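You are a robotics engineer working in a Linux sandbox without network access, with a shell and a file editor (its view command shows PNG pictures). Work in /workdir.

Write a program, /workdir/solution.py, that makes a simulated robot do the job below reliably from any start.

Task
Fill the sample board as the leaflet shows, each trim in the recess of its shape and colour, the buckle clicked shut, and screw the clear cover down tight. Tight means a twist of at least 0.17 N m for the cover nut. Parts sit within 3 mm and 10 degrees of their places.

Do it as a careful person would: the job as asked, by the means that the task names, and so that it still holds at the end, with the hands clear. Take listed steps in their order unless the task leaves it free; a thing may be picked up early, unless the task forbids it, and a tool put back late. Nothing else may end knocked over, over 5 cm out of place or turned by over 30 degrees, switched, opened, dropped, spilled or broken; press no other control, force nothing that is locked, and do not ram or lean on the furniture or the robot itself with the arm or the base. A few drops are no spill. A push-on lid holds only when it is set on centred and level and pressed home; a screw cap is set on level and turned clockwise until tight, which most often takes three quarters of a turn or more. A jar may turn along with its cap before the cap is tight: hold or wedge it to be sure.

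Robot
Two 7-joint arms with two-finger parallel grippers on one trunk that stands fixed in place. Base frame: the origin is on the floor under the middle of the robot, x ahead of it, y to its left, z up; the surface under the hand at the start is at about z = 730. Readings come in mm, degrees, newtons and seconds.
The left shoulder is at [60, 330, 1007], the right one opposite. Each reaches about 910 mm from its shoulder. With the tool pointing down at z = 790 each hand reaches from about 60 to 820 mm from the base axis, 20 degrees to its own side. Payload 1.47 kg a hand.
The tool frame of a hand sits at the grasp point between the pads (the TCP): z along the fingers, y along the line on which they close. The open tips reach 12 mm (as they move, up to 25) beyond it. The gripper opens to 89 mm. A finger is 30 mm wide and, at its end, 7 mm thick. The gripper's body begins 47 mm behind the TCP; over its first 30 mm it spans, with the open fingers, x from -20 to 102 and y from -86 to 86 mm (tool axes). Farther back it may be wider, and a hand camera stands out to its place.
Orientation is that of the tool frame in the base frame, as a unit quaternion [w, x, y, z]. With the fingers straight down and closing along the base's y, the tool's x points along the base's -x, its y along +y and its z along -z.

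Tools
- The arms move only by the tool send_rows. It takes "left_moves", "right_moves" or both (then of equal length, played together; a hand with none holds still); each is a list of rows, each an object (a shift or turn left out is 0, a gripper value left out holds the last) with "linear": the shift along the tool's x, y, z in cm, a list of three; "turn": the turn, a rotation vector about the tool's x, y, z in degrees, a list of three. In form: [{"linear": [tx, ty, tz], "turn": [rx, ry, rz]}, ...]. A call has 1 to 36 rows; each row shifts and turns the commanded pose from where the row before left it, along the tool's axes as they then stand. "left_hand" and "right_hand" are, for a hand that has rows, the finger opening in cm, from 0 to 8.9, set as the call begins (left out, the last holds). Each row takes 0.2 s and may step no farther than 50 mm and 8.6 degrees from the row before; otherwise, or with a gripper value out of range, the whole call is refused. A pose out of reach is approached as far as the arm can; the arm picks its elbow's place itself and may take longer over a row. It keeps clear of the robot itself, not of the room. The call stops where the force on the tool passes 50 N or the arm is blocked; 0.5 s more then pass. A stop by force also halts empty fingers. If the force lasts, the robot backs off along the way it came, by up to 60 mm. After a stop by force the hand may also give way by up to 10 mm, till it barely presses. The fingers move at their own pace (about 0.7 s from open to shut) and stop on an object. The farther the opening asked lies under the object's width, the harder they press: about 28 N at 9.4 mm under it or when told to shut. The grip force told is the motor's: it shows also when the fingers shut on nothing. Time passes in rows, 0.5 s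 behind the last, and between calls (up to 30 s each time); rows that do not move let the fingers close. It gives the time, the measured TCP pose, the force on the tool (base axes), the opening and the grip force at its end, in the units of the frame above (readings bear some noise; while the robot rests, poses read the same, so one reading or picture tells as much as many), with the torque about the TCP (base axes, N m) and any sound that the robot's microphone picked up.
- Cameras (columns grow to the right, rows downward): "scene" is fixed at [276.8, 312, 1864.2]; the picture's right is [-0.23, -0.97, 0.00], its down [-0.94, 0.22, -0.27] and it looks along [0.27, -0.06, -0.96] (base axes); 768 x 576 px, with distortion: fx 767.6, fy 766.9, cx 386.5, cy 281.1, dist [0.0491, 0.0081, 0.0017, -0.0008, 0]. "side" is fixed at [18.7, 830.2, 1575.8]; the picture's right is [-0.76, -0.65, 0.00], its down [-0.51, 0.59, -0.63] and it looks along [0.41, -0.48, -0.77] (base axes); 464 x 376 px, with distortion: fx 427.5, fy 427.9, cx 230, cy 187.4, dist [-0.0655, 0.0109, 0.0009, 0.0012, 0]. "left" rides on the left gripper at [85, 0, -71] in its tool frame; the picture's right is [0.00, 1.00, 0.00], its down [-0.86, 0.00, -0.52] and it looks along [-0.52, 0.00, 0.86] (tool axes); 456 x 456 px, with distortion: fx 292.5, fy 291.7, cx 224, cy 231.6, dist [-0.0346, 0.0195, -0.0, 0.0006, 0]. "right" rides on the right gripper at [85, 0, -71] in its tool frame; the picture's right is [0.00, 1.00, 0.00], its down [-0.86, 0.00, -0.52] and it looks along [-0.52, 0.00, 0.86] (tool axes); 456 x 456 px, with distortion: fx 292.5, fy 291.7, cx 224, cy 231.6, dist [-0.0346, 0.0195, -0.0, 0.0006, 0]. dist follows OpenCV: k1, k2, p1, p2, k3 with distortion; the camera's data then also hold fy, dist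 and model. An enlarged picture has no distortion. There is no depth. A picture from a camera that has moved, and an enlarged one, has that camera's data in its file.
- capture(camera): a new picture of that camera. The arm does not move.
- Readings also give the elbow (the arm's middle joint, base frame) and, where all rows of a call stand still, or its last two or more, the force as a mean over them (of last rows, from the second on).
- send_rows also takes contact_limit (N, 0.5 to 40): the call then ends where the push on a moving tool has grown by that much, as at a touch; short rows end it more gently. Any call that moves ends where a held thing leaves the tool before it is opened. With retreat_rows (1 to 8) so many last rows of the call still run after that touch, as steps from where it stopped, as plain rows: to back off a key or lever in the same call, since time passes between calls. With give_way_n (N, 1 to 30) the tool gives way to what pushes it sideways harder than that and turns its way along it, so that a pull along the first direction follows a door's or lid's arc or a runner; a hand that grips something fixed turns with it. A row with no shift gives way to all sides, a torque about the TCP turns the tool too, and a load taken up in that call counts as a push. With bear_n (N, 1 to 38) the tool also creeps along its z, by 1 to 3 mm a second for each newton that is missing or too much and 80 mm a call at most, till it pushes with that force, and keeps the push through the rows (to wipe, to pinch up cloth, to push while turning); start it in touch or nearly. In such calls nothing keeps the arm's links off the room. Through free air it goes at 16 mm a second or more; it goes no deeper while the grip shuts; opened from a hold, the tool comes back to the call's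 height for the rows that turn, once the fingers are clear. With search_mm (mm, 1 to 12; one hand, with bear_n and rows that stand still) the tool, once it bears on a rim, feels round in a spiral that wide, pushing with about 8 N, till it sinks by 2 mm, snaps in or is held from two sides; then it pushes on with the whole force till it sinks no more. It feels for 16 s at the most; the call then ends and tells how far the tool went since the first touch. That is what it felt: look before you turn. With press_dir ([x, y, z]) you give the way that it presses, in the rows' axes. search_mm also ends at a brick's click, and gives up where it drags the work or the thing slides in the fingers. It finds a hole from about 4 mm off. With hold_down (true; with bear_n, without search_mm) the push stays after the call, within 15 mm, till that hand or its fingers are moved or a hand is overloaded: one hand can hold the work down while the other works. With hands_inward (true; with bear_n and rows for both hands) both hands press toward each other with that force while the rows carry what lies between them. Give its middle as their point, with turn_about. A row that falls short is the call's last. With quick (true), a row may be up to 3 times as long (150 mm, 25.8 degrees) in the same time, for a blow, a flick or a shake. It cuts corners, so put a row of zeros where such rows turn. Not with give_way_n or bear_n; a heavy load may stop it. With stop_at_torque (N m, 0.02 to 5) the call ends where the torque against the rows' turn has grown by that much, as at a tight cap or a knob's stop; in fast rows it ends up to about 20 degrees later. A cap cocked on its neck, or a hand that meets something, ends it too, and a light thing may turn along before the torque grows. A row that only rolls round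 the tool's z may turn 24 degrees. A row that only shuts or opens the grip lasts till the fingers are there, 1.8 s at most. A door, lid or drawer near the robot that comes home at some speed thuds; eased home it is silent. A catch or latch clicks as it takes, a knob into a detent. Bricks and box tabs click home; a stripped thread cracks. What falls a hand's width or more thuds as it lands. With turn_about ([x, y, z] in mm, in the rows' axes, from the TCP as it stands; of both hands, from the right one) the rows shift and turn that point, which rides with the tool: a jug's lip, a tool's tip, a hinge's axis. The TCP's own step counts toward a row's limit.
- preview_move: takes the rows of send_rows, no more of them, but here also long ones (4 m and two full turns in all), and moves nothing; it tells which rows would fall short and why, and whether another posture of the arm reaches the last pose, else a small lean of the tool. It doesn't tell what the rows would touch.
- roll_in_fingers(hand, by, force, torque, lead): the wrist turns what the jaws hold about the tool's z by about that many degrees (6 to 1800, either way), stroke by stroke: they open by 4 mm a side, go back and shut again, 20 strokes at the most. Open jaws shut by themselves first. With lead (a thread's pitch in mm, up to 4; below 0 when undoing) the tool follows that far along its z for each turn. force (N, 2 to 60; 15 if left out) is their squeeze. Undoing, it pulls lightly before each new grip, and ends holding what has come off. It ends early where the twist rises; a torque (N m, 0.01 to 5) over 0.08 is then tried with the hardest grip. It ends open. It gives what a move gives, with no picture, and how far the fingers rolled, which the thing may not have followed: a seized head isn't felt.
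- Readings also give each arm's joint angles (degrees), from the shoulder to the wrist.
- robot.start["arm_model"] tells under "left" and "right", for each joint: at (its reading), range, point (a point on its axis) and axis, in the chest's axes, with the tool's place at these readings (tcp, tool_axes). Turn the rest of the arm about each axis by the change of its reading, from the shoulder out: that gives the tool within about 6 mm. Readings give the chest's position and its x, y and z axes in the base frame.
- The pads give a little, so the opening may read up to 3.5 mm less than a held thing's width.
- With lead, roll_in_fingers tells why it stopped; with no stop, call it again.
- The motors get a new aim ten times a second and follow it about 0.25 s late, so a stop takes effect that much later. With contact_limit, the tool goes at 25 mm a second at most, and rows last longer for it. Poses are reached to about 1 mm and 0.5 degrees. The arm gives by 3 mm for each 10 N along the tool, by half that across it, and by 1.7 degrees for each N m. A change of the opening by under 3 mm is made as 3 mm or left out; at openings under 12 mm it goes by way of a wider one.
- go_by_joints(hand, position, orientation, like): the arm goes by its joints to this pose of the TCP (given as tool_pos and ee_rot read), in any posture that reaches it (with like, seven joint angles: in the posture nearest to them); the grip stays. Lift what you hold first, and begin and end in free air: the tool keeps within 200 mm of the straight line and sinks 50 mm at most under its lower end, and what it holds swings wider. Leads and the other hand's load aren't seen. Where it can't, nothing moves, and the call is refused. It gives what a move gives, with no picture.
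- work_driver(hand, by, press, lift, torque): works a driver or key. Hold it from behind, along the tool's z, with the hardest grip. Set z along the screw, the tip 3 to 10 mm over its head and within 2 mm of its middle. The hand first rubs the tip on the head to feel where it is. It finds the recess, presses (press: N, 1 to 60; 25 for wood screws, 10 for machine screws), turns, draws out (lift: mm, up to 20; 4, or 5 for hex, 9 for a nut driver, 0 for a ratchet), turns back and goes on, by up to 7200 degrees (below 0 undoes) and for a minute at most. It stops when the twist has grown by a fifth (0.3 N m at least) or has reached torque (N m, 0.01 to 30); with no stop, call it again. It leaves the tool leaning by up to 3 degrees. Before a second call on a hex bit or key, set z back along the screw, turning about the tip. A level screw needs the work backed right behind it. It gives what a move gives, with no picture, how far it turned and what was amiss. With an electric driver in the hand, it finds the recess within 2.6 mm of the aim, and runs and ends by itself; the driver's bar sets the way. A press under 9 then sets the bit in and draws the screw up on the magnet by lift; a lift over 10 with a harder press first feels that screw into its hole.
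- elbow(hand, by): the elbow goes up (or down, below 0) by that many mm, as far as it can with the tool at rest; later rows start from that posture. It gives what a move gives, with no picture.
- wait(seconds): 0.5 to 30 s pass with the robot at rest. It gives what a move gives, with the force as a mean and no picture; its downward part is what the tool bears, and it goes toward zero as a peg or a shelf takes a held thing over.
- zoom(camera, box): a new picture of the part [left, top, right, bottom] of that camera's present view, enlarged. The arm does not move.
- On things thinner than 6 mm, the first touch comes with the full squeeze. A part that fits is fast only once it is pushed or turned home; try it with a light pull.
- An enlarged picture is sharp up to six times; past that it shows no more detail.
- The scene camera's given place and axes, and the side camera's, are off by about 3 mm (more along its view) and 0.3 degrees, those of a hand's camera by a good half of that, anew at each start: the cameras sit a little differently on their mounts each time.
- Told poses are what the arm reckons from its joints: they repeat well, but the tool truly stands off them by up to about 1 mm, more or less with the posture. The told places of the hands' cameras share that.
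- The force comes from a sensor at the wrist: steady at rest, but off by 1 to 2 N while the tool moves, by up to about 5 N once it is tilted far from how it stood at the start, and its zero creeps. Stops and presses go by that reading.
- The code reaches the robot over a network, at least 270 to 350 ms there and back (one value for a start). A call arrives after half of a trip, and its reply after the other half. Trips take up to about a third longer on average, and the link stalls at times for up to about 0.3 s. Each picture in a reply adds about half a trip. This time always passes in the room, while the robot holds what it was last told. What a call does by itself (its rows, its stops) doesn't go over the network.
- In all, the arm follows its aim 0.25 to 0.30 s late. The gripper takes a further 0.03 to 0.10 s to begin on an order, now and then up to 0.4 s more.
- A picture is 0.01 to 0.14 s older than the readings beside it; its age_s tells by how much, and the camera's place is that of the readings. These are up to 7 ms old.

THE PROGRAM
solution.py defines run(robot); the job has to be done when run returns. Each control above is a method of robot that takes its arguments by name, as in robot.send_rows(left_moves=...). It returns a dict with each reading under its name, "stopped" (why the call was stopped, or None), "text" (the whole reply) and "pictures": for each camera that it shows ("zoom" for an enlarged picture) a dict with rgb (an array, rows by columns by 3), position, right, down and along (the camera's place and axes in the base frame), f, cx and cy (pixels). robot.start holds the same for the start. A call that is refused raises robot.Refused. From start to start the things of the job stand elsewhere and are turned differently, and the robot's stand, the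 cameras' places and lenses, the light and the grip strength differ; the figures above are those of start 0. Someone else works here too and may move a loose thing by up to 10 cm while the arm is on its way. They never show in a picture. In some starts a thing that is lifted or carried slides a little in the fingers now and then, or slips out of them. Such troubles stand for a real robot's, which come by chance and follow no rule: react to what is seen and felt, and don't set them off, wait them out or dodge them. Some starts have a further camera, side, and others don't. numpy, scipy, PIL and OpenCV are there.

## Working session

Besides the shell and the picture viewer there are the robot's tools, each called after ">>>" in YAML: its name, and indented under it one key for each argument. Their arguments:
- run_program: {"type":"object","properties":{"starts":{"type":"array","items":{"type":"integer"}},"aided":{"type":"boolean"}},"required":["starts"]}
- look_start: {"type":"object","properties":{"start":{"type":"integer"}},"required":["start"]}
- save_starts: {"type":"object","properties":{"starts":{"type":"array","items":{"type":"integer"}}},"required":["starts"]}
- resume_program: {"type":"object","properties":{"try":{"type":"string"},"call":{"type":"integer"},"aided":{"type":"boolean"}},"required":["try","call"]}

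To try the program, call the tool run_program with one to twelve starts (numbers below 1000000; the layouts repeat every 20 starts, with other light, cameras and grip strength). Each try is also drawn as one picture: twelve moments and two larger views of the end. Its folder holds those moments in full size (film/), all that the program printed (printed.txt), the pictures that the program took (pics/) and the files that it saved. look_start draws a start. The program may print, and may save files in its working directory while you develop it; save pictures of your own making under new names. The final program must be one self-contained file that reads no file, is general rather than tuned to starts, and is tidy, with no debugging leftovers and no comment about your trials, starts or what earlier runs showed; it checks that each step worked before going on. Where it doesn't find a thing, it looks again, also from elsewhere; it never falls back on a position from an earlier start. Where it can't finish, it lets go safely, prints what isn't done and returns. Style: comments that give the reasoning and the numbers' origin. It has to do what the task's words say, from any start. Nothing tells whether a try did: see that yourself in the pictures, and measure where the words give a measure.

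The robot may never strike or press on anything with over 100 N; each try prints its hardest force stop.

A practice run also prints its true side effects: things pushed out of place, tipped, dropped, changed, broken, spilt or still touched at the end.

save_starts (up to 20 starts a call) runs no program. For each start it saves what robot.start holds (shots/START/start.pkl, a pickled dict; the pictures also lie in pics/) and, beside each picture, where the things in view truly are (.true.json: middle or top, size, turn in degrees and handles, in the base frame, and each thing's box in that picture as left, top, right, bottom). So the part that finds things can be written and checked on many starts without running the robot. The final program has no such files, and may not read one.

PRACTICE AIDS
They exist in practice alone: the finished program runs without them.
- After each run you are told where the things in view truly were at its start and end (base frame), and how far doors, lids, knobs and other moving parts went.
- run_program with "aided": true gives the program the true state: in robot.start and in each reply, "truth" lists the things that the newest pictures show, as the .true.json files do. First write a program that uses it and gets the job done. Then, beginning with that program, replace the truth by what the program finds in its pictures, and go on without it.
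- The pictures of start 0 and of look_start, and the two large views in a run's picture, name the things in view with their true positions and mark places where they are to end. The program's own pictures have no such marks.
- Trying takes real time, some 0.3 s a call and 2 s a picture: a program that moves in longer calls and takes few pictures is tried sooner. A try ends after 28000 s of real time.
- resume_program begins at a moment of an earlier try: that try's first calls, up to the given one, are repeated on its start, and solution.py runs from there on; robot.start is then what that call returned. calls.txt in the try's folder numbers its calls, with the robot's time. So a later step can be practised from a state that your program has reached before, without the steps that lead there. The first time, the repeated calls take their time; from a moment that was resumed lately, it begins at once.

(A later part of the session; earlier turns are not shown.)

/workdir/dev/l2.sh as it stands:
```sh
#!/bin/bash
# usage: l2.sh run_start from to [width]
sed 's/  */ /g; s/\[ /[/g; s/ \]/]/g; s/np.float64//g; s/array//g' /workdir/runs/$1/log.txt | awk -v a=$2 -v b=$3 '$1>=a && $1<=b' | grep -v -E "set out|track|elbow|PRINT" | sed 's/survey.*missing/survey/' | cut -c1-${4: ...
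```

```bash
cd /workdir && cat src/g_job.py
```

```text
# ---------------------------------------------------------------- the job

TRIES = 12          # setbacks after which a thing is given up
TIGHT = 0.19        # N m: the 0.17 that is asked, and 0.02 for the sensor's noise
NUT_GRIP = 6 + tip_reach(NUT.width)     # the TCP over a nut's foot, with the tips on its knurl
NUT_GAP = 32        # the open jaws pass round a nut with 5 mm to spare


def is_over_seat(shape, off):
    """The task allows 3 mm and 10 degrees; a third of that is kept for errors of measurement."""
    return norm(off[:2, 3]) < 2 and abs(wrap(yaw_of(off), 180 if shape.round else 360)) < 6


def sits_home(shape, off):
    """Whether a trim is down in its recess.  On the rim, one side at least lies 3 mm too high."""
    highest = apply(off, shape.points * (1, 1, 0))[:, 2].max()
    return is_over_seat(shape, off) and highest < RECESS_DEPTH / 2 and tilt_of(off) < 6


def fit_in_recess(views, shape, seat):
    """A trim's pose in its recess or on the rim.  Glints on its bevels may mislead a first fit."""
    def fits_from(offsets, reach):
        return [refine(views, shape, shift(*offset) @ seat, freedom, reach, edges=proud_edges)
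                for offset in offsets]

    freedom = (3, 3, 2, 6, 6, 0 if shape.round else 6)
    fits = fits_from([(0, 0, 0), (0, 0, 2)], 1.5)
    if best_of(fits).support < 0.65:
        fits += fits_from(arc(1, 0, 315, step=45), 1.0)
    return best_of(fits)


class Job(Handler):
    """The leaflet's steps.  Each one checks its own result and raises Setback if it is wanting."""

    def __init__(self, robot):
        super().__init__(robot)
        bench = self.bench
        self.troubles = (Setback, robot.Refused)
        # For each thing, its step and what has to be done before it.
        self.steps = {trim: (self.seat_trim, []) for trim in bench.trims}
        self.steps[bench.plug] = self.shut_buckle, [bench.socket]
        self.steps[bench.cover] = self.lay_cover, bench.trims + [bench.plug]
        self.steps.update({nut: (self.screw_down, [bench.cover]) for nut in bench.nuts})

    def next_thing(self):
        for thing, (_, before) in self.steps.items():
            if not thing.done and thing.setbacks < TRIES and all(other.done for other in before):
                return thing
        return None

    def work(self):
        upset = True        # what is known of the bench cannot be trusted
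        while thing := self.next_thing():
            step, _ = self.steps[thing]
            try:
                if not self.ready:
                    self.get_ready()
                if upset or thing.pose is None:
                    self.empty_hands()
                    self.survey(thing)
                if thing.setbacks and self.bench.in_gap(thing) and not self.gap_widened:
                    self.widen_gap(thing)
                    self.survey(thing)
                step(thing)
                thing.done, upset = True, False
            except self.troubles as trouble:
                print(f"Setback with the {thing.name}: {trouble}.")
                thing.setbacks, upset = thing.setbacks + 1, True

    def finish(self):
        for tidy_up in (self.empty_hands, self.stand_back):
            with suppress(*self.troubles):
                tidy_up()
        undone = ", ".join(thing.name for thing in self.steps if not thing.done)
        print(f"Not done: {undone}." if undone else "The board is filled and its cover is tight.")

    # ---- the trims

    def is_seated(self, trim, tool=None):
        """Look closely at a trim in its recess or on it, from over the tool that has let it go."""
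        arm, bench = self.fitter, self.bench
        trim.pose = bench.board @ trim.seat
        tool, gap = (arm.over(trim.pose, 30), 60) if tool is None else (tool, None)
        views = self.two_views(arm, tool, trim.middle, 60, gap, leaving=True)
        bench.track_board(views)
        seat = bench.board @ trim.seat
        fit = fit_in_recess(views, trim.shape, seat)
        if fit.support < 0.58:      # an empty recess has under half of its trim's edges
            self.locate(arm, trim, views)
            return False
        trim.pose = cross_hole(views, fit.pose) if trim.shape is TOGGLE else fit.pose
        trim.placed = trim.done = sits_home(trim.shape, inv(seat) @ trim.pose)
        return trim.done

    def bring_over(self, seat):
        """Hold a thing over its place and measure both from there, so that errors cancel."""
        arm = self.fitter
        self.travel(arm, shift(z=18) @ arm.bringing(self.bench.board @ seat))
        view = arm.look(apply(self.bench.board @ seat, (0, 0, RECESS_DEPTH)), 70)
        self.bench.track_board([view], arm.hold.thing.shape.at(arm.carried()))
        arm.see_hold()

    def slide_off_rim(self, trim):
        """Move a trim that hangs on the rim toward its low side; True if it then sits."""
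        arm, off = self.fitter, inv(self.bench.board @ trim.seat) @ trim.pose
        if not (is_over_seat(trim.shape, off) and tilt_of(off) > 2):
            return False
        # 1.3 mm is one and a half times the recess's play.
        downhill = shift(*1.3 * trim.pose[:2, 2] / norm(trim.pose[:2, 2]))
        for grasp in Planner(self.bench, *self.arms).with_room(trim, square_grasps(trim)):
            if arm.reaches(grasp.tool):
                self.seize(arm, trim, grasp)
                arm.move(downhill @ arm.aim @ turn(z=wrap(yaw_of(off), 180)), pace=0.5)
                arm.release()
                return self.is_seated(trim, arm.aim)
        return False

    def seat_trim(self, trim):
        arm, bench = self.fitter, self.bench
        self.uncover()
        if apart(trim.pose, bench.board @ trim.seat) < 3 and self.is_seated(trim):
            return
        for _ in range(3):
            trim.seat = self.fetch(trim, trim.seat)
            self.bring_over(trim.seat)
            # The rim stops it 3 mm up; finger tips that hold it low stop it on the way down.
            tips = inv(arm.hold.pose)[2, 3] - tip_reach(arm.gap)
            slack = np.clip(RECESS_DEPTH - tips / 2, 1.5, 2.4)
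            arm.ease_in(bench.board @ trim.seat, 0.6, slack)
            arm.release()
            if self.is_seated(trim, arm.aim) or any(self.slide_off_rim(trim) for _ in range(2)):
                return
        raise Setback("it does not go into its recess")

    def check_trims(self):
        """Later work may have disturbed a trim: look over them all, and closer where in doubt."""
        views, doubtful = self.measure_board(), []
        for trim in self.bench.trims:
            fit = fit_in_recess(views, trim.shape, trim.pose)
            if fit.support < 0.55 or not sits_home(trim.shape, inv(trim.pose) @ fit.pose):
                doubtful.append(trim)
        for trim in doubtful:
            trim.placed = trim.done = False
            self.seat_trim(trim)
        if doubtful:
            self.measure_board()

    # ---- the buckle

    def plug_offset(self):
        """Measure how far the plug's middle stands from the socket's."""
        arm, socket, plug = self.fitter, self.bench.socket, self.bench.plug
        buckle = socket.pose @ shift(15, 0, 5)
        tool = arm.over(buckle, 25, arm.wrist)
        views = self.two_views(arm, tool, buckle[:3, 3], 60, gap=70, leaving=True)
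        self.bench.track_board(views)
        found = fit_in_recess(views, SOCKET, socket.pose)
        views = [view.without([apply(found.pose, SOCKET.points)], 0.3) for view in views]
        guesses = (found.pose @ shift(out) @ PLUG_HOME for out in range(0, 32, 2))
        fit = best_of(refine(views, PLUG, guess, (3, 1, 0.3, 0, 0, 3), 1.5, found.pose[:3, :3])
                      for guess in guesses)
        if min(found.support, fit.support) < 0.5:
            plug.lose()
        plug.pose = fit.pose
        return (inv(found.pose) @ fit.pose)[0, 3]

    def start_plug(self, plug):
        """Lay the plug before the mouth, where the board sets its height, and slide it in."""
        arm, bench = self.fitter, self.bench
        before = bench.socket.seat @ shift(SOCKET_HALF + PLUG_HALF + 3, 0, RECESS_DEPTH)
        self.fetch(plug, before)
        self.bring_over(before)
        arm.lower(bench.board @ before, above=12)
        arm.release()
        # The edges of the half-shut fingers come down 4 mm behind its head and push it
        # until the prongs start to bend, 2.5 mm from home.
        behind = bench.board @ before @ shift(PLUG_HALF + FINGER_HALF + 4, 0, 2.5 + tip_reach(14))
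        tool, way = self.squarely(behind, (0, 180)), 4 + apart(before, plug.seat) - 2.5
        self.travel(arm, shift(z=12) @ tool, 14)
        if not arm.move(tool, pace=4, contact_limit=4):
            raise Setback("the fingers met something behind the plug")
        arm.move(shift(*-way * behind[:3, 0]) @ tool, pace=3, contact_limit=3)
        plug.pose, plug.placed = bench.board @ plug.seat, True

    def shut_buckle(self, plug):
        """A push would slide the light board away, so the jaws squeeze the buckle end to end."""
        def spanning(gap):
            """The finger at the socket's tail stays in place as the gap shrinks."""
            tool = socket.pose @ shift(gap / 2 - SOCKET_HALF, 0, RECESS_DEPTH + 2 + tip_reach(gap))
            return self.squarely(tool, (90, -90))

        arm, socket = self.fitter, self.bench.socket
        if not plug.placed:
            self.start_plug(plug)
        length = self.plug_offset() + SOCKET_HALF + PLUG_HALF
        shut = PLUG_HOME[0, 3] + SOCKET_HALF + PLUG_HALF
        if length > WIDE_OPEN - 6:
            plug.placed = False
            raise Setback("it did not enter the socket")
        self.travel(arm, shift(z=20) @ spanning(length), length + 8)
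        if not arm.move(spanning(length), pace=3, contact_limit=5):
            raise Setback("the fingers met something beside the buckle")
        arm.sounds = ""
        for gap in np.arange(length, shut, -3):     # the gripper's smallest step
            arm.move(spanning(gap), gap=gap)
        arm.move(spanning(shut), gap=shut - SQUEEZE)
        arm.send([arm.aim] * 3)
        arm.grip(length + 8)
        # Unless they catch, the prongs push the plug out again by 1 to 2.5 mm.
        if self.plug_offset() > PLUG_HOME[0, 3] + (1.0 if "snap" in arm.sounds else 0.35):
            raise Setback("the buckle did not click")
        self.is_seated(socket)      # if the squeeze has lifted it, its own step comes up again

    # ---- the cover

    def measure_cover(self):
        cover = self.bench.cover
        views = self.wide_views(cover.pose, 160)
        fit = plainer(*(refine_around(views, COVER, cover.pose, 10, freedom, 3.0)
                        for freedom in ((9, 9, 9, 0, 0, 5), ANY_WAY)))
        if fit.support < 0.5:
            cover.lose()
        cover.pose = fit.pose

    def carry_cover(self, goal):
        """Bring the cover 20 mm over a pose or its half turn, which looks the same; gives which."""
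        def swing(way):
            first, last = (arm.linkage.polar(pose @ grasp) for pose in way)
            heading, _, _, roll = (last - first)[:4]
            return abs(heading + roll)

        arm, cover, width = self.fitter, self.bench.cover, KNOB.width
        self.measure_cover()
        # With the hand along the cover, its camera sees both long sides of the frame.
        grasp = shift(z=KNOB.free + tip_reach(width)) @ DOWN
        ways = [(cover.pose @ turn(z=first), goal @ turn(z=last))
                for first, last in itertools.product((0, 180), repeat=2)]
        ways = [way for way in ways if all(arm.reaches(pose @ grasp) for pose in way)]
        if not ways:
            raise Setback("the hand cannot get at the cover's knob")
        cover.pose, goal = min(ways, key=swing)
        self.take(arm, cover, Grasp(cover.pose @ grasp, width, width + 16, "square"))
        self.travel(arm, shift(z=20) @ arm.bringing(goal))
        return goal

    def uncover(self):
        """A cover that has slipped onto the board goes back while there is work under it."""
        bench, arm = self.bench, self.fitter
        if bench.cover_came_from is not None and bench.covered():
            arm.lower(self.carry_cover(bench.cover_came_from))
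            arm.release()

    def level_cover(self, seat):
        """Hold the cover level over its seat, even if it turns in the fingers; gives its goal."""
        arm, board = self.fitter, self.bench.board
        for _ in range(4):
            before = arm.hold.pose
            fit = refine([arm.see_hold()], BOARD, board, (3, 3, 0.3, 0, 0, 1))
            goal = (fit.pose if fit.support > 0.6 else board) @ seat
            if norm(rotation_of(inv(before) @ arm.hold.pose)) < 2:      # 5 mm at its ends
                return goal
            self.travel(arm, shift(z=20) @ arm.bringing(goal))
        raise Setback("it keeps turning in the fingers")

    def lay_cover(self, cover):
        arm, bench = self.fitter, self.bench
        if not bench.covered():
            bench.cover_came_from = cover.pose
        self.check_trims()
        seat = inv(bench.board) @ self.carry_cover(bench.board @ cover.seat)
        # The studs' chamfers catch the holes from 1.9 mm off, which a turn of 0.65 degrees uses up.
        nudges = [turn(z=spin) for spin in (0, 0.5, -0.5, 0, 1, -1)]
        nudges += [shift(*aside) for aside in arc(1.5, 0, 270, step=90)]
        for nudge in nudges:
            goal = self.level_cover(seat)
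            if arm.lower(goal @ nudge, above=STUD.height + 3) < 3:
                break
            arm.move(shift(z=20) @ arm.bringing(goal), pace=8)
        else:
            raise Setback("its holes do not find the studs")
        arm.release()
        self.measure_cover()
        # Hung on one stud, its middle would lie 6 mm too high and it would tilt by 2 degrees.
        off = inv(goal) @ cover.pose
        if norm(off[:2, 3]) > 4 or off[2, 3] > 3.5 or tilt_of(off) > 1.2:
            raise Setback("it does not lie on the posts")
        cover.placed = True

    # ---- the nuts

    def set_on_stud(self, nut):
        arm, bench = self.fitter, self.bench
        seat = self.fetch(nut, nut.seat)
        stud = bench.board @ seat @ shift(z=-COVER_THICK)
        self.travel(arm, arm.bringing(stud @ shift(z=STUD.height + 22)))    # the stud still shows
        view = arm.look(apply(stud, STUD.middle), 20)
        fit = refine_around([view], STUD, stud, 4, (3, 3, 0.3, 0, 0, 0), 1.0)
        if fit.support < 0.45:
            raise Setback("its stud is not where it was")
        arm.see_hold()
        if not arm.ease_in(fit.pose @ shift(z=THREAD_START), step=1.0, slack=3, above=8, push=6):
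            raise Setback("it does not go over its stud")
        arm.rise(-3, pace=1, contact_limit=6)
        arm.release()
        nut.placed = True

    def free_rolls(self, nut):
        """The longest range of the wrist's roll over a nut in which the hand meets nothing."""
        def is_free(roll):
            hand = apply(self.fitter.over(nut.pose, NUT_GRIP, roll), hand_points(NUT_GAP))
            return self.bench.headroom(heights, hand) > 0

        heights, rolls = widen(self.bench.heights(nut), 5), range(335, 34, -10)
        ranges = [list(group) for free, group in itertools.groupby(rolls, is_free) if free]
        if max(map(len, ranges), default=0) < 9:    # tightening takes strokes of 80 degrees
            raise Setback("there is no room to turn it")
        return max(ranges, key=len)

    def grip_nut(self, nut, roll):
        """Wind the open hand back, measure the nut and grip it on its axis.

        Gives the twist that the mere grip puts on it.
        """
        arm, views = self.fitter, []
        for stop in (roll - 70, roll):
            arm.roll(arm.wrist - stop)
            views.append(arm.look(nut.middle, 22))
        guesses = (shift(*nut.pose[:3, 3] + (0, 0, z)) for z in (0, -2, 2, 4))
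        fit = best_of(refine(views, NUT, guess, (3, 3, 3, 0, 0, 0)) for guess in guesses)
        if fit.support < 0.5:
            nut.lose()
        nut.pose = fit.pose
        arm.move(arm.over(nut.pose, NUT_GRIP, roll))
        at_rest = arm.moment[2]
        arm.grip(NUT.width - SQUEEZE)
        return arm.moment[2] - at_rest

    def turn_nut(self, angle, pace, torque):
        """Turn the gripped nut and let go; True if the twist rose by that torque on the way."""
        arm = self.fitter
        stopped = not arm.roll(angle, pace, stop_at_torque=float(torque))
        resisted = stopped and "torque" in arm.stopped
        arm.grip(NUT_GAP)
        return resisted

    def screw_down(self, nut):
        arm = self.fitter
        if not nut.placed:
            self.set_on_stud(nut)
        first, *_, last = self.free_rolls(nut)
        around = arm.over(nut.pose, NUT_GRIP, np.clip(arm.wrist, last, first))
        if apart(arm.aim, around) > 10 or abs(wrap(yaw_of(arm.aim) - yaw_of(around))) > 10:
            self.travel(arm, shift(z=20) @ around, NUT_GAP)
        if not arm.move(around, pace=4, gap=NUT_GAP, contact_limit=5):
            raise Setback("the fingers met something beside it")
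        seat = self.bench.board @ nut.seat
        # From the thread's start it is 5.5 turns down to the cover; ten are allowed for.
        for _ in range(10 * 360 // (first - last)):
            self.grip_nut(nut, first)
            height = nut.pose[2, 3] - seat[2, 3]
            if height > 4:
                arm.rise(-1.2)      # the arm's give makes this 4 N, for the thread to take
            # Running free, it takes under 0.04 N m.
            if not self.turn_nut(first - last, 20, 0.08):
                continue
            if height > 2.5:
                print(f"The {nut.name} binds too early; turning it back.")
                self.grip_nut(nut, last + 70)
                self.turn_nut(last + 70 - first, 20, 0.3)
                continue
            # The pads slip on the knurl near 0.26 N m, which keeps the thread from harm.
            self.grip_nut(nut, first)
            self.turn_nut(80, 4, 0.3)
            # A fresh grip and a slow turn then prove that it bears the twist that is asked.
            preload = self.grip_nut(nut, first)
            if self.turn_nut(60, 2, max(TIGHT - preload, 0.05)):
                return
        raise Setback("it does not come tight")


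def run(robot):
    job = Job(robot)
    try:
        job.work()
    finally:
        job.finish()
```

```bash
cd /workdir && cat src/f_*.py
```

```text
# ---------------------------------------------------------------- handling

class Handler:
    """Looks for things, takes them up and puts them down.

    A moving wrist's force reads up to 2 N off, so a touch is taken for one from 3 N on.
    """

    def __init__(self, robot):
        self.arms = [Arm(robot, side) for side in ("left", "right")]
        self.cameras = [Camera(robot, name) for name in ("scene", "side")
                        if name in robot.start["pictures"]]
        self.bench = Bench()
        self.ready = self.gap_widened = False

    @property
    def fitter(self):
        """The arm nearer to the board."""
        return self.arms[0]

    # ---- moving about

    def stand_back(self, but=None):
        for arm in self.arms:
            if arm is not but and apart(arm.aim, arm.rest) > 10:
                try:
                    self.pass_over(arm, arm.rest)
                finally:
                    if arm.pose[2, 3] > 200:    # going by joints needs free air
                        arm.unfold(arm.rest)

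    def travel(self, arm, goal, gap=None):
        """Go to a pose while the other arm rests.  A wound-up arm goes by way of its own rest."""
        unwind = arm.wound_up() and not arm.hold and apart(arm.aim, goal) > 150
        self.stand_back(but=None if unwind else arm)
        if apart(arm.aim, arm.rest) < 10:
            with suppress(arm.robot.Refused):
                arm.set_out(goal)
        self.pass_over(arm, goal, gap)
        arm.raise_elbow()

    def pass_over(self, arm, goal, gap=None):
        """Go to a pose with 12 mm to spare over all things; no higher, in case the load slips."""
        def height_needed(first, last):
            poses = (between(first, last, share) for share in np.linspace(0, 1, 5))
            return max(pose[2, 3] + 12 - self.bench.headroom(heights, apply(pose, outline))
                       for pose in poses)

        heights = widen(self.bench.heights(arm.hold and arm.hold.thing), 12)
        outline = np.vstack([hand_points(round(arm.gap)), hand_points(round(gap or arm.gap))])
        if arm.hold:
            outline = np.vstack([outline, apply(arm.hold.pose, arm.hold.thing.shape.points)])
        route = arm.route(arm.aim, goal)
        # Both ends of each stretch rise to what it needs, and the dips between are bridged.
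        needs = np.array(list(map(height_needed, route, route[1:])))
        needs = np.maximum(np.r_[needs[0], needs], np.r_[needs, needs[-1]])
        arch = np.minimum(np.maximum.accumulate(needs), np.maximum.accumulate(needs[::-1])[::-1])
        route = [shift(z=max(z - pose[2, 3], 0)) @ pose for pose, z in zip(route, arch)]
        if gap is not None and route[0][2, 3] > arm.aim[2, 3] + 8:
            arm.move(route.pop(0))      # the fingers must not move while they are down among things
        # What slips at speed is flung, and a round thing then rolls far.
        pace = 40 if arm.hold is None else 12 if arm.hold.thing.shape.round else 20
        if not arm.move(*route, goal, pace=pace, gap=gap) or norm((goal - arm.pose)[:3, 3]) > 6:
            arm.feel_hold()
            raise Setback(f"the {arm.side} hand did not get where it should")

    def hover(self, arm, tool):
        """A pose 45 mm back along the fingers, or higher where things stand in the way."""
        pose, heights = tool @ shift(z=-45), widen(self.bench.heights(), 10)
        room = self.bench.headroom(heights, apply(pose, hand_points(round(arm.gap))))
        return shift(z=max(8 - room, 0)) @ pose

    def squarely(self, pose, yaws):
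        """The hand straight down at a pose, at the one of two yaws that is easiest on the wrist."""
        return min((pose @ turn(z=yaw) @ DOWN for yaw in yaws),
                   key=lambda tool: abs(self.fitter.linkage.polar(tool)[3] - 180))

    # ---- looking

    def get_ready(self):
        """Find how the cameras sit on their mounts, and which arm has the board at hand."""
        bench, scene = self.bench, self.cameras[0]
        for arm in self.arms:
            plain = arm.calibrate() > 0.85
            arm.unfold(arm.rest)
            if not plain:
                arm.calibrate()     # now against another background
        self.survey()
        self.arms.sort(key=lambda arm: norm(bench.board[:2, 3] - arm.linkage.shoulder))
        # The board, measured by the hand, shows how far the scene camera's told pose is off.
        view = scene.look(bench.board[:3, 3], 200)
        as_told = refine([view], BOARD, bench.board, (9, 9, 4, 0, 0, 3), 4.0)
        self.fitter.true_up(self.measure_board(), bench.board)
        if as_told.support > 0.5:
            scene.error = scene.error @ inv(view.pose) @ bench.board @ inv(as_told.pose) @ view.pose
        for thing in bench.known():
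            thing.forget()
        self.ready = True

    def overviews(self):
        """Pictures of the table: from the fixed cameras, then from each hand as it sweeps round."""
        for camera in self.cameras:
            yield camera.overview(3)
        for arm in self.arms:
            inward = -np.sign(arm.linkage.shoulder[1])
            for heading, distance in ((-20, 400), (15, 330), (50, 400), (35, 580), (5, 560)):
                station = arm.linkage.from_polar(inward * heading, distance, 230, 180)
                self.travel(arm, station, WIDE_OPEN)
                yield arm.look()

    def survey(self, wanted=None):
        """See what has moved, and go on looking until the board and a wanted thing are found."""
        bench = self.bench
        self.stand_back()
        for count, view in enumerate(self.overviews()):
            if count == 0:
                bench.recheck(view)
            bench.survey(view)
            if not bench.is_laid_out():
                continue
            if wanted and wanted.pose is None and wanted is not bench.cover:
                wanted.pose = bench.guess_place(view, wanted)
            if wanted is None or wanted.pose is not None:
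                return
        if not bench.is_laid_out():
            raise Setback("the board or the rack is nowhere to be seen")
        wanted.not_at.clear()
        raise Setback(f"the {wanted.name} is nowhere to be seen")

    def two_views(self, arm, tool, point, radius, gap=None, leaving=False):
        """Pictures of a place from two rolls of the wrist, 70 degrees apart, which give depth."""
        aside = tool @ turn(z=70 if arm.linkage.polar(tool)[3] > 180 else -70)
        views = []
        for pose in (tool, aside) if leaving else (aside, tool):
            self.travel(arm, self.hover(arm, pose), gap)
            views.append(arm.look(point, radius))
        return views

    def wide_views(self, pose, height):
        """Pictures of a large thing from two opposite sides, in which the camera's tilt cancels."""
        arm, views = self.fitter, []
        for roll in (270, 90) if arm.wrist > 180 else (90, 270):
            self.travel(arm, arm.over(pose, height, roll), WIDE_OPEN)
            views.append(arm.look())
        return views

    def measure_board(self):
        """Measure the whole board with the fitter's camera; gives the pictures."""
        board = shift(z=-self.bench.board[2, 3]) @ self.bench.board
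        views = self.wide_views(board, 190)
        fits = [refine_around([view], BOARD, board, 12, (9, 9, 1, 0, 0, 3), 3.0) for view in views]
        if min(fit.support for fit in fits) < 0.55:
            raise Setback("the board is not where it was")
        self.bench.move_board(between(fits[0].pose, fits[1].pose, 0.5))
        return views

    def locate(self, arm, thing, views):
        """Find a thing's exact pose near where it should lie; in doubt, look from behind too."""
        def search(views):
            views = [view.without(others) for view in views]
            for view in views:
                view.slabs = [(hull(solid), solid[:, 2].max()) for solid in bench.slabs()]
            return find_nearby(views, shape, thing.colour, thing.pose)

        bench, shape = self.bench, thing.shape
        others = [solid for other in bench.known(thing) for solid in other.solids
                  if other.top > thing.middle[2] and other in bench.parts]
        fit = search(views)
        behind = arm.over(thing.pose, 30, np.clip((arm.wrist + 180) % 360, 20, 340))
        if fit.support < 0.62 and arm.reaches(behind):
            views = views + self.two_views(arm, behind, thing.middle, shape.radius + 35, 70)
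            fit = best_of([fit, search(views)])
        # The picture on a recess's floor may pass for a thing, but only for one sunk in the board.
        lowest = BOARD_TOP - RECESS_DEPTH if bench.over_board(fit.pose[:3, 3], shape.radius) else 0
        if fit.support < 0.52 or apply(fit.pose, shape.points)[:, 2].min() < lowest - 3:
            thing.lose()
        thing.pose = fit.pose
        bench.guess_clutter([thing.points])
        if shape is TOGGLE and not overturned(thing):
            thing.pose = cross_hole(views, thing.pose)

    # ---- taking and putting down

    def seize(self, arm, thing, grasp):
        """Come down round a thing, see that it is still there, and shut the jaws."""
        shape = KNOB if thing.shape is COVER else thing.shape
        height = np.ptp(apply(thing.pose, shape.points)[:, 2])
        self.travel(arm, shift(z=height + 8) @ grasp.tool, grasp.gap)
        arm.move(grasp.tool, pace=4, contact_limit=4)
        if arm.pose[2, 3] > grasp.tool[2, 3] + 2.5:
            raise Setback(f"the fingers met something beside the {thing.name}")
        view = arm.look(apply(thing.pose, shape.middle), shape.radius + 6)
        freedom = (3, 3, 0.2, 0, 0, 0 if shape.round else 3)
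        fit = refine_around([view], shape, thing.pose, 2, freedom, 1.0)
        if fit.support < 0.35:      # between the fingers it lies in deep shade
            thing.lose()
        arm.grip(0)
        arm.hold = Hold(thing, squared(shape, inv(arm.pose) @ fit.pose), grasp.width)

    def take(self, arm, thing, grasp):
        self.seize(arm, thing, grasp)
        thing.not_at.clear()
        arm.rise(15, pace=5)
        arm.feel_hold()

    def put_aside(self, arm, goal):
        thing = arm.hold.thing
        self.travel(arm, shift(z=15) @ arm.bringing(goal))
        arm.lower(goal)
        arm.release()
        arm.rise(30)
        # It settles into its nearest rest; it is measured again before it is taken.
        rest = 90 * round(tilt_of(goal) / 90) if thing.shape.round else 0
        yaw = bearing(goal[:3, 2]) if rest else yaw_of(goal)
        thing.pose = thing.shape.resting(*thing.middle[:2], 0, yaw, rest)

    def fetch(self, thing, seat):
        """Get a thing into the fitter's hand, held so that it can go to a place on the board.

        Gives that place, turned half round if this suits the wrist better and looks the same.
        """
        bench, planner = self.bench, Planner(self.bench, *self.arms)
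        measured, seen_closely = None, False
        for _ in range(20):
            arm, part, grasp, goal = planner.next_carry(thing, bench.board @ seat, seen_closely)
            part.failed.append(grasp.tool)      # stays on the list if a setback comes between
            if measured != (arm, part):         # a hand grasps only what its own camera measured
                radius = part.shape.radius + 20
                views = self.two_views(arm, grasp.tool, part.middle, radius, grasp.gap)
                self.locate(arm, part, views)
                part.failed.pop()
                measured, seen_closely = (arm, part), seen_closely or part is thing
                continue
            if goal is None:
                part.failed.clear()
                part.lose("is where no hand can get at it")
            self.take(arm, part, grasp)
            part.failed.clear()
            if bench.over_board(goal[:3, 3]):
                return inv(bench.board) @ goal
            self.put_aside(arm, goal)
            measured = None
        raise Setback(f"the {thing.name} could not be got ready")

    def empty_hands(self):
        """Put down what a hand holds: the cover where it came from, a part on the bare table."""
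        for arm in self.arms:
            if arm.hold is None:
                continue
            thing = arm.hold.thing
            if arm.gap > 1.5:       # otherwise the jaws have shut on nothing
                pose, spots = thing.pose, list(filter(arm.has_handy, self.bench.free_spots(thing)))
                if spots and thing.shape is not COVER:
                    pose = shift(*spots[0] - thing.middle[:2], -thing.floor) @ pose
                with suppress(Setback):
                    self.pass_over(arm, shift(z=20) @ arm.bringing(pose))
                    arm.rise(-25, pace=2, contact_limit=3)
                arm.grip(arm.gap + RELEASE)
            thing.pose, arm.hold = arm.carried(), None
            thing.forget()

    def widen_gap(self, thing):
        """Push the board 25 mm from the rack, with shut fingers beside a thing between the two."""
        arm, board = self.fitter, self.bench.board
        y = apply(inv(board), thing.middle)[1]
        y = -np.sign(y) * max(thing.shape.radius + 25 - abs(y), 0)
        beside = board @ shift(BOARD_HALF[0] + 10, y, BOARD_TOP - 5 + tip_reach(0))
        tool = self.squarely(beside, (90, -90))
        self.travel(arm, shift(z=20) @ tool, 0)
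        self.gap_widened = True     # once only: the board has to stay within 50 mm of its place
        if arm.move(tool, pace=3, contact_limit=3):
            arm.move(shift(*-27 * board[:3, 0]) @ tool, pace=3, contact_limit=12)
            arm.move(shift(*3 * board[:3, 0]) @ arm.aim)
```

```bash
cd /workdir && ls src; cat src/e_*.py
```

```text
a_geometry.py
b_vision.py
c_finding.py
d_arm.py
e_bench.py
f_handler.py
g_job.py


# ---------------------------------------------------------------- the bench

class Thing:
    """A loose thing: what it looks like, where it lies and where on the board it belongs."""

    def __init__(self, name, shape, colour, seat):
        self.name, self.shape, self.colour, self.seat = name, shape, colour, seat
        self.pose = self.last_seen = None
        self.placed = False     # it is on its seat and goes along with the board
        self.done = False       # and is clicked shut or screwed tight, if it has to be
        self.not_at = []        # where a close look did not find it
        self.failed = []        # the tool's poses in grasps that came to nothing
        self.setbacks = 0

    def lose(self, why="is not where it was"):
        """Give up the place where it was thought to be."""
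        self.not_at.append(self.middle)
        self.forget()
        raise Setback(f"the {self.name} {why}")

    def forget(self):
        self.last_seen, self.pose, self.placed, self.done = self.pose, None, False, False

    @property
    def middle(self):
        return apply(self.pose, self.shape.middle)

    @property
    def solids(self):
        return self.shape.at(self.pose)

    @property
    def points(self):
        return apply(self.pose, self.shape.points)

    @property
    def floor(self):
        return self.points[:, 2].min()

    @property
    def top(self):
        return self.points[:, 2].max()

    def has_failed(self, tool):
        """Whether a grasp much like this one has come to nothing."""
        return any(apart(tool, other) < 15 and norm(rotation_of(inv(tool) @ other)) < 20
                   for other in self.failed)

    def overlaps(self, other):
        return depth_inside(hull(other.points), self.points).max() > 0


class Bench:
    """What lies where on the table."""

    def __init__(self):
        self.chart = Chart(np.array([550, 100]), (430, 830))    # all that the arms can reach
        self.trims = [Thing(*trim) for trim in trims()]
        self.socket = next(trim for trim in self.trims if trim.shape is SOCKET)
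        self.plug = Thing("buckle plug", PLUG, "black", self.socket.seat @ PLUG_HOME)
        self.cover = Thing("cover", COVER, "black", shift(z=POST_TOP))
        self.nuts = [Thing(name, NUT, "yellow", shift(*stud, POST_TOP + COVER_THICK))
                     for name, stud in zip(("far cover nut", "near cover nut"), STUDS)]
        self.parts = self.trims + [self.plug] + self.nuts
        self.board = self.rack = self.cover_came_from = None
        self.bare = self.chart.blank() > 0      # cells that show the table or a known thing
        self.floors = self.chart.blank()        # how high a part would rest on each cell
        self.clutter = self.chart.blank()       # how high unknown things may stand there

    def recheck(self, view):
        """Forget all that a picture does not show in its old place."""
        def stays(shape, pose):
            return refine([view], shape, pose, (0.3, 0.3, 0, 0, 0, 0.3), 1.0).support > 0.6

        self.bare[:] = False
        if self.board is not None and not stays(BOARD, self.board):
            self.board = None
        for thing in self.known():
            if not thing.placed and not stays(thing.shape, thing.pose):
                thing.forget()

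    def is_laid_out(self):
        return self.board is not None and self.rack is not None

    def known(self, without=None):
        return [thing for thing in self.parts + [self.cover]
                if thing.pose is not None and thing is not without]

    def move_board(self, pose):
        self.board = pose
        for thing in self.parts + [self.cover]:
            if thing.placed:
                thing.pose = pose @ thing.seat

    def board_edges(self, view, shape, pose):
        """The edges of the board and of the trims that it holds."""
        found = [visible_edges(view, shape, pose)]
        for trim, rim in zip(self.trims, RIMS):
            if trim.placed:
                points, normals = proud_edges(view, trim.shape, pose @ trim.seat)
                found.append((apply(trim.seat, points[::3]), normals[::3]))
            else:
                found.append(recess_edges(view, shape, pose, [rim]))
        return joined(found)

    def track_board(self, views, carried=()):
        """The board lies loose, so it is measured anew next to each piece of work.

        The trims in it have play, so its recesses have the last word.
        """
        views = [view.without(carried, 0.3) for view in views]
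        freedom = (3, 3, 0.3, 0, 0, 1)
        fit = refine_around(views, BOARD, self.board, 6, freedom, 2.0, self.board_edges)
        if fit.support < 0.4:
            raise Setback("the board is not where it was")
        self.move_board(fit.pose)
        solids = [solid for part in self.known(self.cover) for solid in part.solids]
        views = [view.without(solids, 0.3) for view in views]
        fit = refine(views, BOARD, fit.pose, (0.7, 0.7, 0.3, 0, 0, 0.3), 1.0, edges=recess_edges)
        self.move_board(fit.pose)

    def over_board(self, point, inset=0):
        return (abs(apply(inv(self.board), point)[:2]) < BOARD_HALF - inset).all()

    def slabs(self):
        """The board's and the rack's slab, and the rack's rails."""
        return BOARD.at(self.board)[:1] + RACK.at(self.rack)

    def in_gap(self, thing):
        """Whether a thing lies between the board and the rack, where the fingers have no room."""
        distances = [-depth_inside(hull(slab), thing.middle) for slab in self.slabs()[:2]]
        return min(distances) > -3 and sum(distances) < 40

    def covered(self):
        """Whether any of the cover lies over the board."""
        cover = self.cover.pose
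        return cover is not None and any(map(self.over_board, apply(cover, PANE)))

    def floor_under(self, middle, radius):
        """The height on which a patch of that size would rest."""
        return np.percentile(self.chart.read(self.floors, arc(0.7 * radius, centre=middle)), 85)

    def survey(self, view):
        """Look in a picture for all that has no place yet."""
        chart = self.chart
        paints, _ = chart.paints(view, CHART_HEIGHT)
        if not self.bare.any():
            if (board := find_board(view, chart, paints)) is not None:
                self.move_board(board)
            if (rack := find_rack(view, chart, paints)) is not None:
                self.rack = rack
        if not self.is_laid_out():
            return
        if self.cover.pose is None:
            self.cover.pose = find_cover(view, chart, paints, self.over_board)
        flats = self.slabs() + ([] if self.cover.pose is None else self.cover.solids)
        self.floors = chart.relief(flats)
        table = cv2.drawContours(chart.blank(), large_areas(paints["table"]), -1, 1, cv2.FILLED)
        self.bare |= table * paints["table"] + widen(chart.draw(flats), 12) > 0
        self.find_parts(view, paints)
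        self.guess_clutter(view.on_plane(view.project(part.points), CHART_HEIGHT)
                           for part in self.known(self.cover))

    def on_table(self):
        """The bare table with its holes of up to 60 mm, which leaves out the leaflet's pictures."""
        return distance_to(distance_to(self.bare) > 30) > 30

    def explained(self, colours):
        """All that is known to show some colours: the parts and the pictures in their recesses."""
        rims = [rim for rim, trim in zip(RIMS, self.trims) if trim.colour in colours]
        parts = [part for part in self.known(self.cover) if part.colour in colours]
        return [apply(self.board, rim) for rim in rims] + [part.points for part in parts]

    def recognise(self, view, part, mask):
        """A part's pose among the patches of its colour, or None.  A toggle may stand on it."""
        taken, likely, half_width = self.explained([part.colour]), [], part.shape.width / 2
        toggles = [other.points for other in self.known() if other.shape is TOGGLE]
        view = view.without(taken + toggles)
        taken += [arc(7, centre=place[:2]) for place in part.not_at]
        for middle, radius in patches(self.chart, mask):
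            if radius > 0.6 * half_width:
                play, floor = abs(radius - half_width) + 6, self.floor_under(middle, radius)
                likely += match_outline(view, part.shape, part.colour, middle, play, floor, taken)
        fit = best_of(confirm([view], part.shape, rough, (5, 5, 0, 0, 0, 10))
                      for rough in likeliest(likely))
        return fit.pose if fit.support > 0.45 else None

    def find_parts(self, view, paints):
        """Toggles first, which may stand on the others, then from large to small."""
        missing, on_table = [part for part in self.parts if part.pose is None], self.on_table()
        missing.sort(key=lambda part: (part.shape is not TOGGLE, -part.shape.radius))
        for part in missing:
            part.pose = self.recognise(view, part, paints[part.colour] & on_table)
        for part, under in itertools.product(missing, self.known(self.cover)):
            if (part.shape is TOGGLE and part.pose is not None and under.shape is not TOGGLE
                    and part.overlaps(under)):
                part.pose = along_sight(view, part.pose, part.middle, under.top - part.floor)

    def guess_place(self, view, part):
        """Where a part that was not recognised is worth a close look, or None.

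        It may stand on edge; and in its own recess it looks much like the picture printed there.
        """
        knob = [] if self.cover.pose is None else KNOB.at(self.cover.pose)
        paints, _ = self.chart.paints(view.without(self.explained(PAINTS) + knob, 3), CHART_HEIGHT)
        poses = [part.shape.resting(*middle, self.floor_under(middle, radius), 0)
                 for middle, radius in patches(self.chart, paints[part.colour] & self.on_table())
                 if radius > 0.4 * part.shape.radius]
        if part in self.trims:
            poses.append(self.board @ part.seat)
        poses = [pose for pose in poses
                 if all(apart(pose, shift(*place)) > 5 for place in part.not_at)]
        nearest_to = self.rack if part.last_seen is None else part.last_seen
        return min(poses, key=lambda pose: apart(pose, nearest_to), default=None)

    def guess_clutter(self, known_outlines):
        """Take whatever else hides the table for a thing that is the taller the wider it is.

        The leaflet rises by less than 2.5 mm for each mm behind its foot, to under 290 mm.
        """
        self.bare |= widen(self.chart.draw(known_outlines), 5) > 0
        behind_the_edge = np.cumsum(widen(self.bare, -10), axis=1) > 0
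        other = widen(widen(~self.bare & behind_the_edge, -4), 4)
        self.clutter = other * np.minimum(30 + 2.5 * distance_to(other == 0), 290)

    def heights(self, without=None):
        """How high things stand over each cell of the chart."""
        solids = [solid for thing in self.known(without) for solid in thing.solids]
        if self.cover in self.known(without):
            solids += KNOB.at(self.cover.pose)
        for shape, pose in ((BOARD, self.board), (RACK, self.rack)):
            solids += [] if pose is None else shape.at(pose)
        return np.maximum(self.chart.relief(solids), self.clutter)

    def headroom(self, heights, points):
        """How far some points stay above the heights; negative where they would touch."""
        return (points[:, 2] - self.chart.read(heights, points)).min()

    def free_spots(self, thing):
        """Other places on the bare table with room for the fingers, near and roomy ones first."""
        room = distance_to(~self.bare | (self.heights(thing) > 0))[::25, ::25].ravel()
        spots = self.chart.places[::25, ::25].reshape(-1, 2)
        ways = norm(spots - thing.middle[:2], axis=1)
        order = np.argsort(ways - 10 * np.minimum(room, 60))
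        return [spots[k] for k in order if room[k] > 35 and ways[k] > 30]


# ---------------------------------------------------------------- planning

# The tool's pose, what the jaws span and how wide they open for it.  A "square" grasp is fit
# for seating a thing, a "swing" for standing it up, and a "rough" one only for moving it.
Grasp = namedtuple("Grasp", "tool width gap kind")
Carry = namedtuple("Carry", "arm thing grasp goal")     # goal: the pose in which it is put down

SWING = 75      # near enough to a quarter turn for a toggle or nut to rock upright by itself
ROUGH_COST = 3  # the cheapest grasp is tried first; a plain square one costs 0


def overturned(thing):
    return thing.shape.round and tilt_of(thing.pose) > 45


def astride(thing, heading, free, lean=0.0, slide=0.0):
    """The tool astride a thing, leaving so much of its foot free, and what the jaws span."""
    tool = level(*apply(thing.pose, thing.shape.handle)[:2], 0, heading) @ DOWN
    sides = apply(inv(tool), thing.points)[:, 1]
    width = round(np.ptp(sides), 1)
    tips = tip_reach(width)
    # A leaning pad holds by its lower corner, whose middle moves out by 0.38 mm a degree.
    tool = tool @ turn(y=-lean) @ shift(-0.38 * lean - slide, sides.min() + width / 2, -tips)
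    corners = apply(tool, box((-14, 14), (0,), (tips,)))
    return shift(z=thing.floor + free - corners[:, 2].min()) @ tool, width


def square_grasps(thing):
    """Upright and across an axis, as (cost, tool, width, kind)."""
    shape = thing.shape
    angles = range(0, 360, 15 if shape.round else 180 if shape is PLUG else 90)
    for angle, slide in itertools.product(angles if tilt_of(thing.pose) < 8 else (), (0, 7, -7)):
        tool, width = astride(thing, yaw_of(thing.pose) + angle, shape.free, 0, slide)
        yield abs(slide) / 5 + (angle % 180 > 0 and not shape.round), tool, width, "square"


def swing_grasps(thing):
    """The foot must stand 7 mm out beside the fingers, to touch down first after the swing."""
    if overturned(thing):
        on_its_head = tilt_of(thing.pose) >= 135
        for heading in range(0, 360, 15) if on_its_head else [bearing(-thing.pose[:3, 2])]:
            foot = apply(inv(astride(thing, heading, 1.5, 5)[0]), thing.points)[:, 0].min()
            yield -10, *astride(thing, heading, 1.5, 5, -FINGER_HALF - 7 - foot), "swing"


def rough_grasps(thing, walls):
    """From any side, also along walls; the more askew the jaws close, the less they are liked."""
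    wobbles = [(0, 0, 0), (4, 0, 0), (-4, 0, 0), (0, 0, 4), (0, 0, -4)]
    across = np.transpose([turn(*wobble)[1, :3] for wobble in wobbles])
    first = bearing(thing.pose[:3, 2]) if tilt_of(thing.pose) > 30 else yaw_of(thing.pose)
    along_walls = np.add.outer(walls, (0, 90, 180, 270)).ravel()
    free = max(thing.shape.free - 6, 1.5)
    for heading in np.r_[first + np.arange(0, 360, 15), along_walls]:
        widths = np.ptp(apply(turn(z=-heading), thing.points) @ across, axis=0)
        askew = (1 - widths.min() / widths[0]) / np.radians(4)
        for lean, slide in itertools.product((0, 15, -15, 30, -30), (0, 6, -6, 11, -11)):
            cost = ROUGH_COST + 15 * askew + abs(lean) / 5 + abs(slide) / 4
            yield cost, *astride(thing, heading, free, lean, slide), "rough"


def width_lost(thing, tool, width):
    """How much less the jaws would span, were the fingers 2.3 mm and 3.8 mm shorter and narrower.

    Their pads end 1.4 mm before their tips, and the rest allows for errors.
    """
    x, y, z = apply(inv(tool) @ thing.pose, thing.shape.skin).T
    depth = np.minimum(tip_reach(width) - z, FINGER_HALF + 1 - abs(x))
    if depth.max() <= 2.3:
        return width, width
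    spans = [np.ptp(y[depth > least]) if depth.max() > least else 0 for least in (-1, 2.3, 3.8)]
    return spans[0] - spans[1], spans[0] - spans[2]


def squared(shape, held):
    """A thing's pose in the tool's frame once the jaws have shut.

    They centre it, and align it if it is under 18 degrees askew.
    """
    axis = held[:3, 2 if shape.round else np.argmax(abs(held[1, :3]))]
    wanted = axis * ((1, 0, 1) if shape.round else (0, 1, 0))
    if norm(wanted) > 0.95:
        middle, swing = apply(held, shape.handle), np.degrees(np.cross(axis, wanted))
        held = shift(*middle) @ turn(*swing) @ shift(*-middle) @ held
    sides = apply(held, shape.points)[:, 1]
    return shift(y=-(sides.min() + sides.max()) / 2) @ held


def stance_for(thing, grasp, held):
    """How a thing is set down at the origin: as nearly upright as the hand can bring it."""
    pose = turn(z=-yaw_of(grasp.tool)) @ grasp.tool @ turn(y=SWING * (grasp.kind == "swing")) @ held
    if not overturned(thing):
        # The last 15 degrees it settles by itself; the hand leans by 35 at most.
        axis = np.cross(pose[:3, 2], (0, 0, 1))
        pose = turn(*axis / (norm(axis) + 1e-9) * np.clip(tilt_of(pose) - 15, 0, 35)) @ pose
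    x, y, _ = apply(pose, thing.shape.middle)
    return shift(-x, -y, -apply(pose, thing.shape.points)[:, 2].min()) @ pose


class Planner:
    """Chooses the next carry.  One arm, the fitter, works on the board; the other only fetches."""

    def __init__(self, bench, fitter, helper):
        self.bench, self.fitter, self.arms = bench, fitter, (fitter, helper)

    def next_carry(self, thing, goal, seen_closely):
        """The carry that takes a thing to its goal, or else one that prepares for it.

        First what lies on it or astray on the board is moved; if it cannot go directly, it is
        put down where it can be taken better; and failing that, its neighbours make room.
        """
        def distance(other):
            return norm(other.middle - thing.middle)

        bench = self.bench
        loose = [other for other in bench.known(thing) if other in bench.parts and not other.placed]
        loose.sort(key=distance)
        in_the_way = [other for other in loose if bench.over_board(other.middle)
                      or (other.overlaps(thing) and other.top > thing.top)]
        neighbours = [other for other in loose if seen_closely and distance(other) < 80]
        direct = self.direct(thing, goal) if len(thing.failed) < 3 else ()
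        plans = itertools.chain(*map(self.aside, in_the_way), direct,
                                *map(self.aside, [thing] + neighbours))
        return next(plans, None) or self.mere_look(thing)

    def with_room(self, thing, ways):
        """The grasps that still hold once they are raised clear of all else, the plainest first."""
        heights, ways, found = self.bench.heights(thing), list(ways), []
        # In tighter places the jaws open less and keep a smaller margin, at a cost.
        for tightness, margin, play in ((0, 7, 12), (1, 4, 10), (3, 2, 6)):
            widened = widen(heights, margin)
            for cost, tool, width, kind in ways:
                gaps = width + play, width + (2 * margin - 4)
                hand = np.vstack([hand_points(round(gap)) for gap in gaps])
                rise = max(0.3 - self.bench.headroom(widened, apply(tool, hand)), 0)
                if rise > thing.top - thing.floor or thing.has_failed(tool):
                    continue
                tool = shift(z=rise) @ tool
                surely_lost, maybe_lost = width_lost(thing, tool, width)
                if maybe_lost >= 1.5:
                    cost, kind = max(cost, ROUGH_COST), "rough"
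                if surely_lost < 2.5:
                    found.append((cost + tightness + rise + min(maybe_lost, 8),
                                  Grasp(tool, width, width + play, kind)))
        return [grasp for _, grasp in sorted(found, key=lambda entry: entry[0])]

    def can_let_go(self, arm, tool, grasp, heights):
        """Finger tips may come down on the board; the trim then falls the last 3 mm."""
        hand = apply(tool, hand_points(grasp.width + RELEASE))
        return self.bench.headroom(heights, hand) > -3.5 and arm.reaches(tool)

    def direct(self, thing, goal):
        """Carries to the goal itself.  A round thing looks the same when turned half round."""
        heights = widen(self.bench.heights(thing), 2)
        for grasp in self.with_room(thing, square_grasps(thing)):
            if grasp.kind == "square" and self.fitter.reaches(grasp.tool):
                held = squared(thing.shape, inv(grasp.tool) @ thing.pose)
                for end in [goal, goal @ turn(z=180)] if thing.shape.round else [goal]:
                    if self.can_let_go(self.fitter, end @ inv(held), grasp, heights):
                        yield Carry(self.fitter, thing, grasp, end)

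    def aside(self, thing):
        """Carries to a free spot from which the fitter can take the thing as it likes."""
        bench = self.bench
        heights = widen(bench.heights(thing), 8)
        spots = list(filter(self.fitter.has_handy, bench.free_spots(thing)))
        ways = itertools.chain(swing_grasps(thing), square_grasps(thing),
                               rough_grasps(thing, [yaw_of(bench.board), yaw_of(bench.rack)]))
        # After a grasp that came to nothing, the other arm has the first turn.
        arms = self.arms[::-1] if len(thing.failed) % 2 else self.arms
        for grasp, arm in itertools.product(self.with_room(thing, ways), arms):
            if not arm.reaches(grasp.tool):
                continue
            held = squared(thing.shape, inv(grasp.tool) @ thing.pose)
            stance = stance_for(thing, grasp, held)
            for spot, roll in itertools.product(list(filter(arm.has_handy, spots))[:40],
                                                (135, 225, 90, 270, 180)):
                end = level(*spot, 0, bearing(spot - arm.linkage.shoulder) + roll) @ stance
                if self.can_let_go(arm, end @ inv(held), grasp, heights):
                    yield Carry(arm, thing, grasp, end)

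    def mere_look(self, thing):
        """A stand-in for a carry, without a goal: it only brings a hand's camera over the thing."""
        for lean, arm in itertools.product((0, 20, -20), self.arms):
            tool = arm.over(thing.pose, 30) @ turn(y=lean)
            if arm.reaches(tool):
                return Carry(arm, thing, Grasp(tool, 0, 60, None), None)
        return thing.lose("is out of reach")
```

```bash
cd /workdir && dev/l2.sh 032_start80 300 440 190 | head -120
```

```text
 302 642 hold [0.06 -0.01 0.03] [-0.08 -0.56 -0.] sup [0.92] view 100
 304 648 lower [0.4 -0.46 0.4] -0.2 F [0.1 0.2 -0.3]
 309 655 SEATED pink toggle [0.39 -0.17 -0.04] yaw 1.0 tilt 0.3 sup [0.88, 0.88] view 102
 314 669 locate purple toggle [312.01 226.05 0.83] yaw -43.0 tilt 0.0 moved [-0.67 -0.59 0.83] sup [0.11, 0.18, 0.19, 0.87] view 104
 318 678 take purple toggle left square polar [-22. 273. 35. 39. 0. -0.] gap 27 15.0 14.7 28.1 N held [-0.2 -0. 33.25] F [0.3 -0.2 -0.8] sup [0.97] view 105
 323 690 hold [-0.07 -0.04 0.] [0.03 -0.08 0.] sup [0.98] view 107
 325 696 lower [0.75 -0.3 -0.49] -0.2 F [0.2 -0.2 -0.6]
 330 703 SEATED purple toggle [0.32 -0.37 -0.06] yaw 1.0 tilt 0.6 sup [0.94, 0.94] view 109
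 338 726 !! SETBACK in locate the orange toggle is not where it was sup [0.03, 0.12, 0.12, 0.12] view 113
 350 742 recheck lost [] board True
 350 742 survey [] sup [0.82, 0.84, 0.87] view 114
 356 766 locate orange toggle [426.72 -145.36 1.61] yaw 63.0 tilt 0.0 moved [-0.95 0.16 1.61] sup [0.11, 0.2, 0.2, 0.87] view 116
 360 776 take orange toggle left square polar [-52. 600. 36. 235. -0. 0.] gap 27 15.0 14.7 28.5 N held [0.35 0. 34.49] F [0.3 -0.1 -0.8] sup [0.98] view 117
 363 790 !! stopped send_rows stopped in row 18 (left hand): the held thing left the tool; the commanded pose is now the measured one
 363 790 !! SETBACK in pass_over the orange toggle has slipped sup [] view 117
 363 790 !! goal [457.96 404.51 64.49] yaw 30.2 tilt 179.9 at [483.9 363.4 84.7] yaw 44.8 tilt 180.0 [-10.9 6.4 6.3 137.5 -1.2 36.1 -138.8]
 363 790 emptied [('orange toggle', 0.0)]
 374 800 recheck lost [] board True
 374 800 survey [] sup [0.81, 0.84, 0.74] view 118
 374 800 !! mere look orange toggle [483.79 332.16 22.5] yaw 155.1 tilt 90.0
 379 822 locate orange toggle [483.3 331.99 23.28] yaw 155.4 tilt 90.0 moved [-0.53 -0.24 0.78] sup [0.12, 0.2, 0.76, 0.76] view 120
 387 847 locate orange toggle [482.78 331.77 21.77] yaw 155.3 tilt 90.0 moved [-0.51 -0.19 -1.51] sup [0.12, 0.19, 0.78, 0.81] view 122
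 387 847 !! mere look orange toggle [482.78 331.77 21.77] yaw 155.3 tilt 90.0
 395 874 locate orange toggle [483.1 331.92 23.71] yaw 155.4 tilt 90.0 moved [0.31 0.12 1.94] sup [0.13, 0.2, 0.79, 0.79] view 124
 395 874 !! mere look orange toggle [483.1 331.92 23.71] yaw 155.4 tilt 90.0
 395 874 !! SETBACK in seat_trim the orange toggle is where no hand can get at it sup [] view 124
 406 885 recheck lost [] board True
 406 885 survey [] sup [0.81, 0.84, 0.48] view 125
 411 907 locate orange toggle [483.3 331.39 23.17] yaw 155.3 tilt 90.0 moved [3.89 4.1 0.67] sup [0.13, 0.11, 0.79, 0.79] view 127
 411 907 !! mere look orange toggle [483.3 331.39 23.17] yaw 155.3 tilt 90.0
 411 907 !! SETBACK in seat_trim the orange toggle is where no hand can get at it sup [] view 127
 422 918 recheck lost [] board True
 422 918 survey [] sup [0.81, 0.84, 0.47] view 128
 427 939 locate orange toggle [483.18 331.63 23.62] yaw 155.5 tilt 90.0 moved [3.75 4.27 1.12] sup [0.13, 0.11, 0.77, 0.78] view 130
 427 939 !! mere look orange toggle [483.18 331.63 23.62] yaw 155.5 tilt 90.0
 427 939 !! SETBACK in seat_trim the orange toggle is where no hand can get at it sup [] view 130
 438 950 recheck lost [] board True
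 438 950 survey [] sup [0.81, 0.84, 0.47] view 131
```

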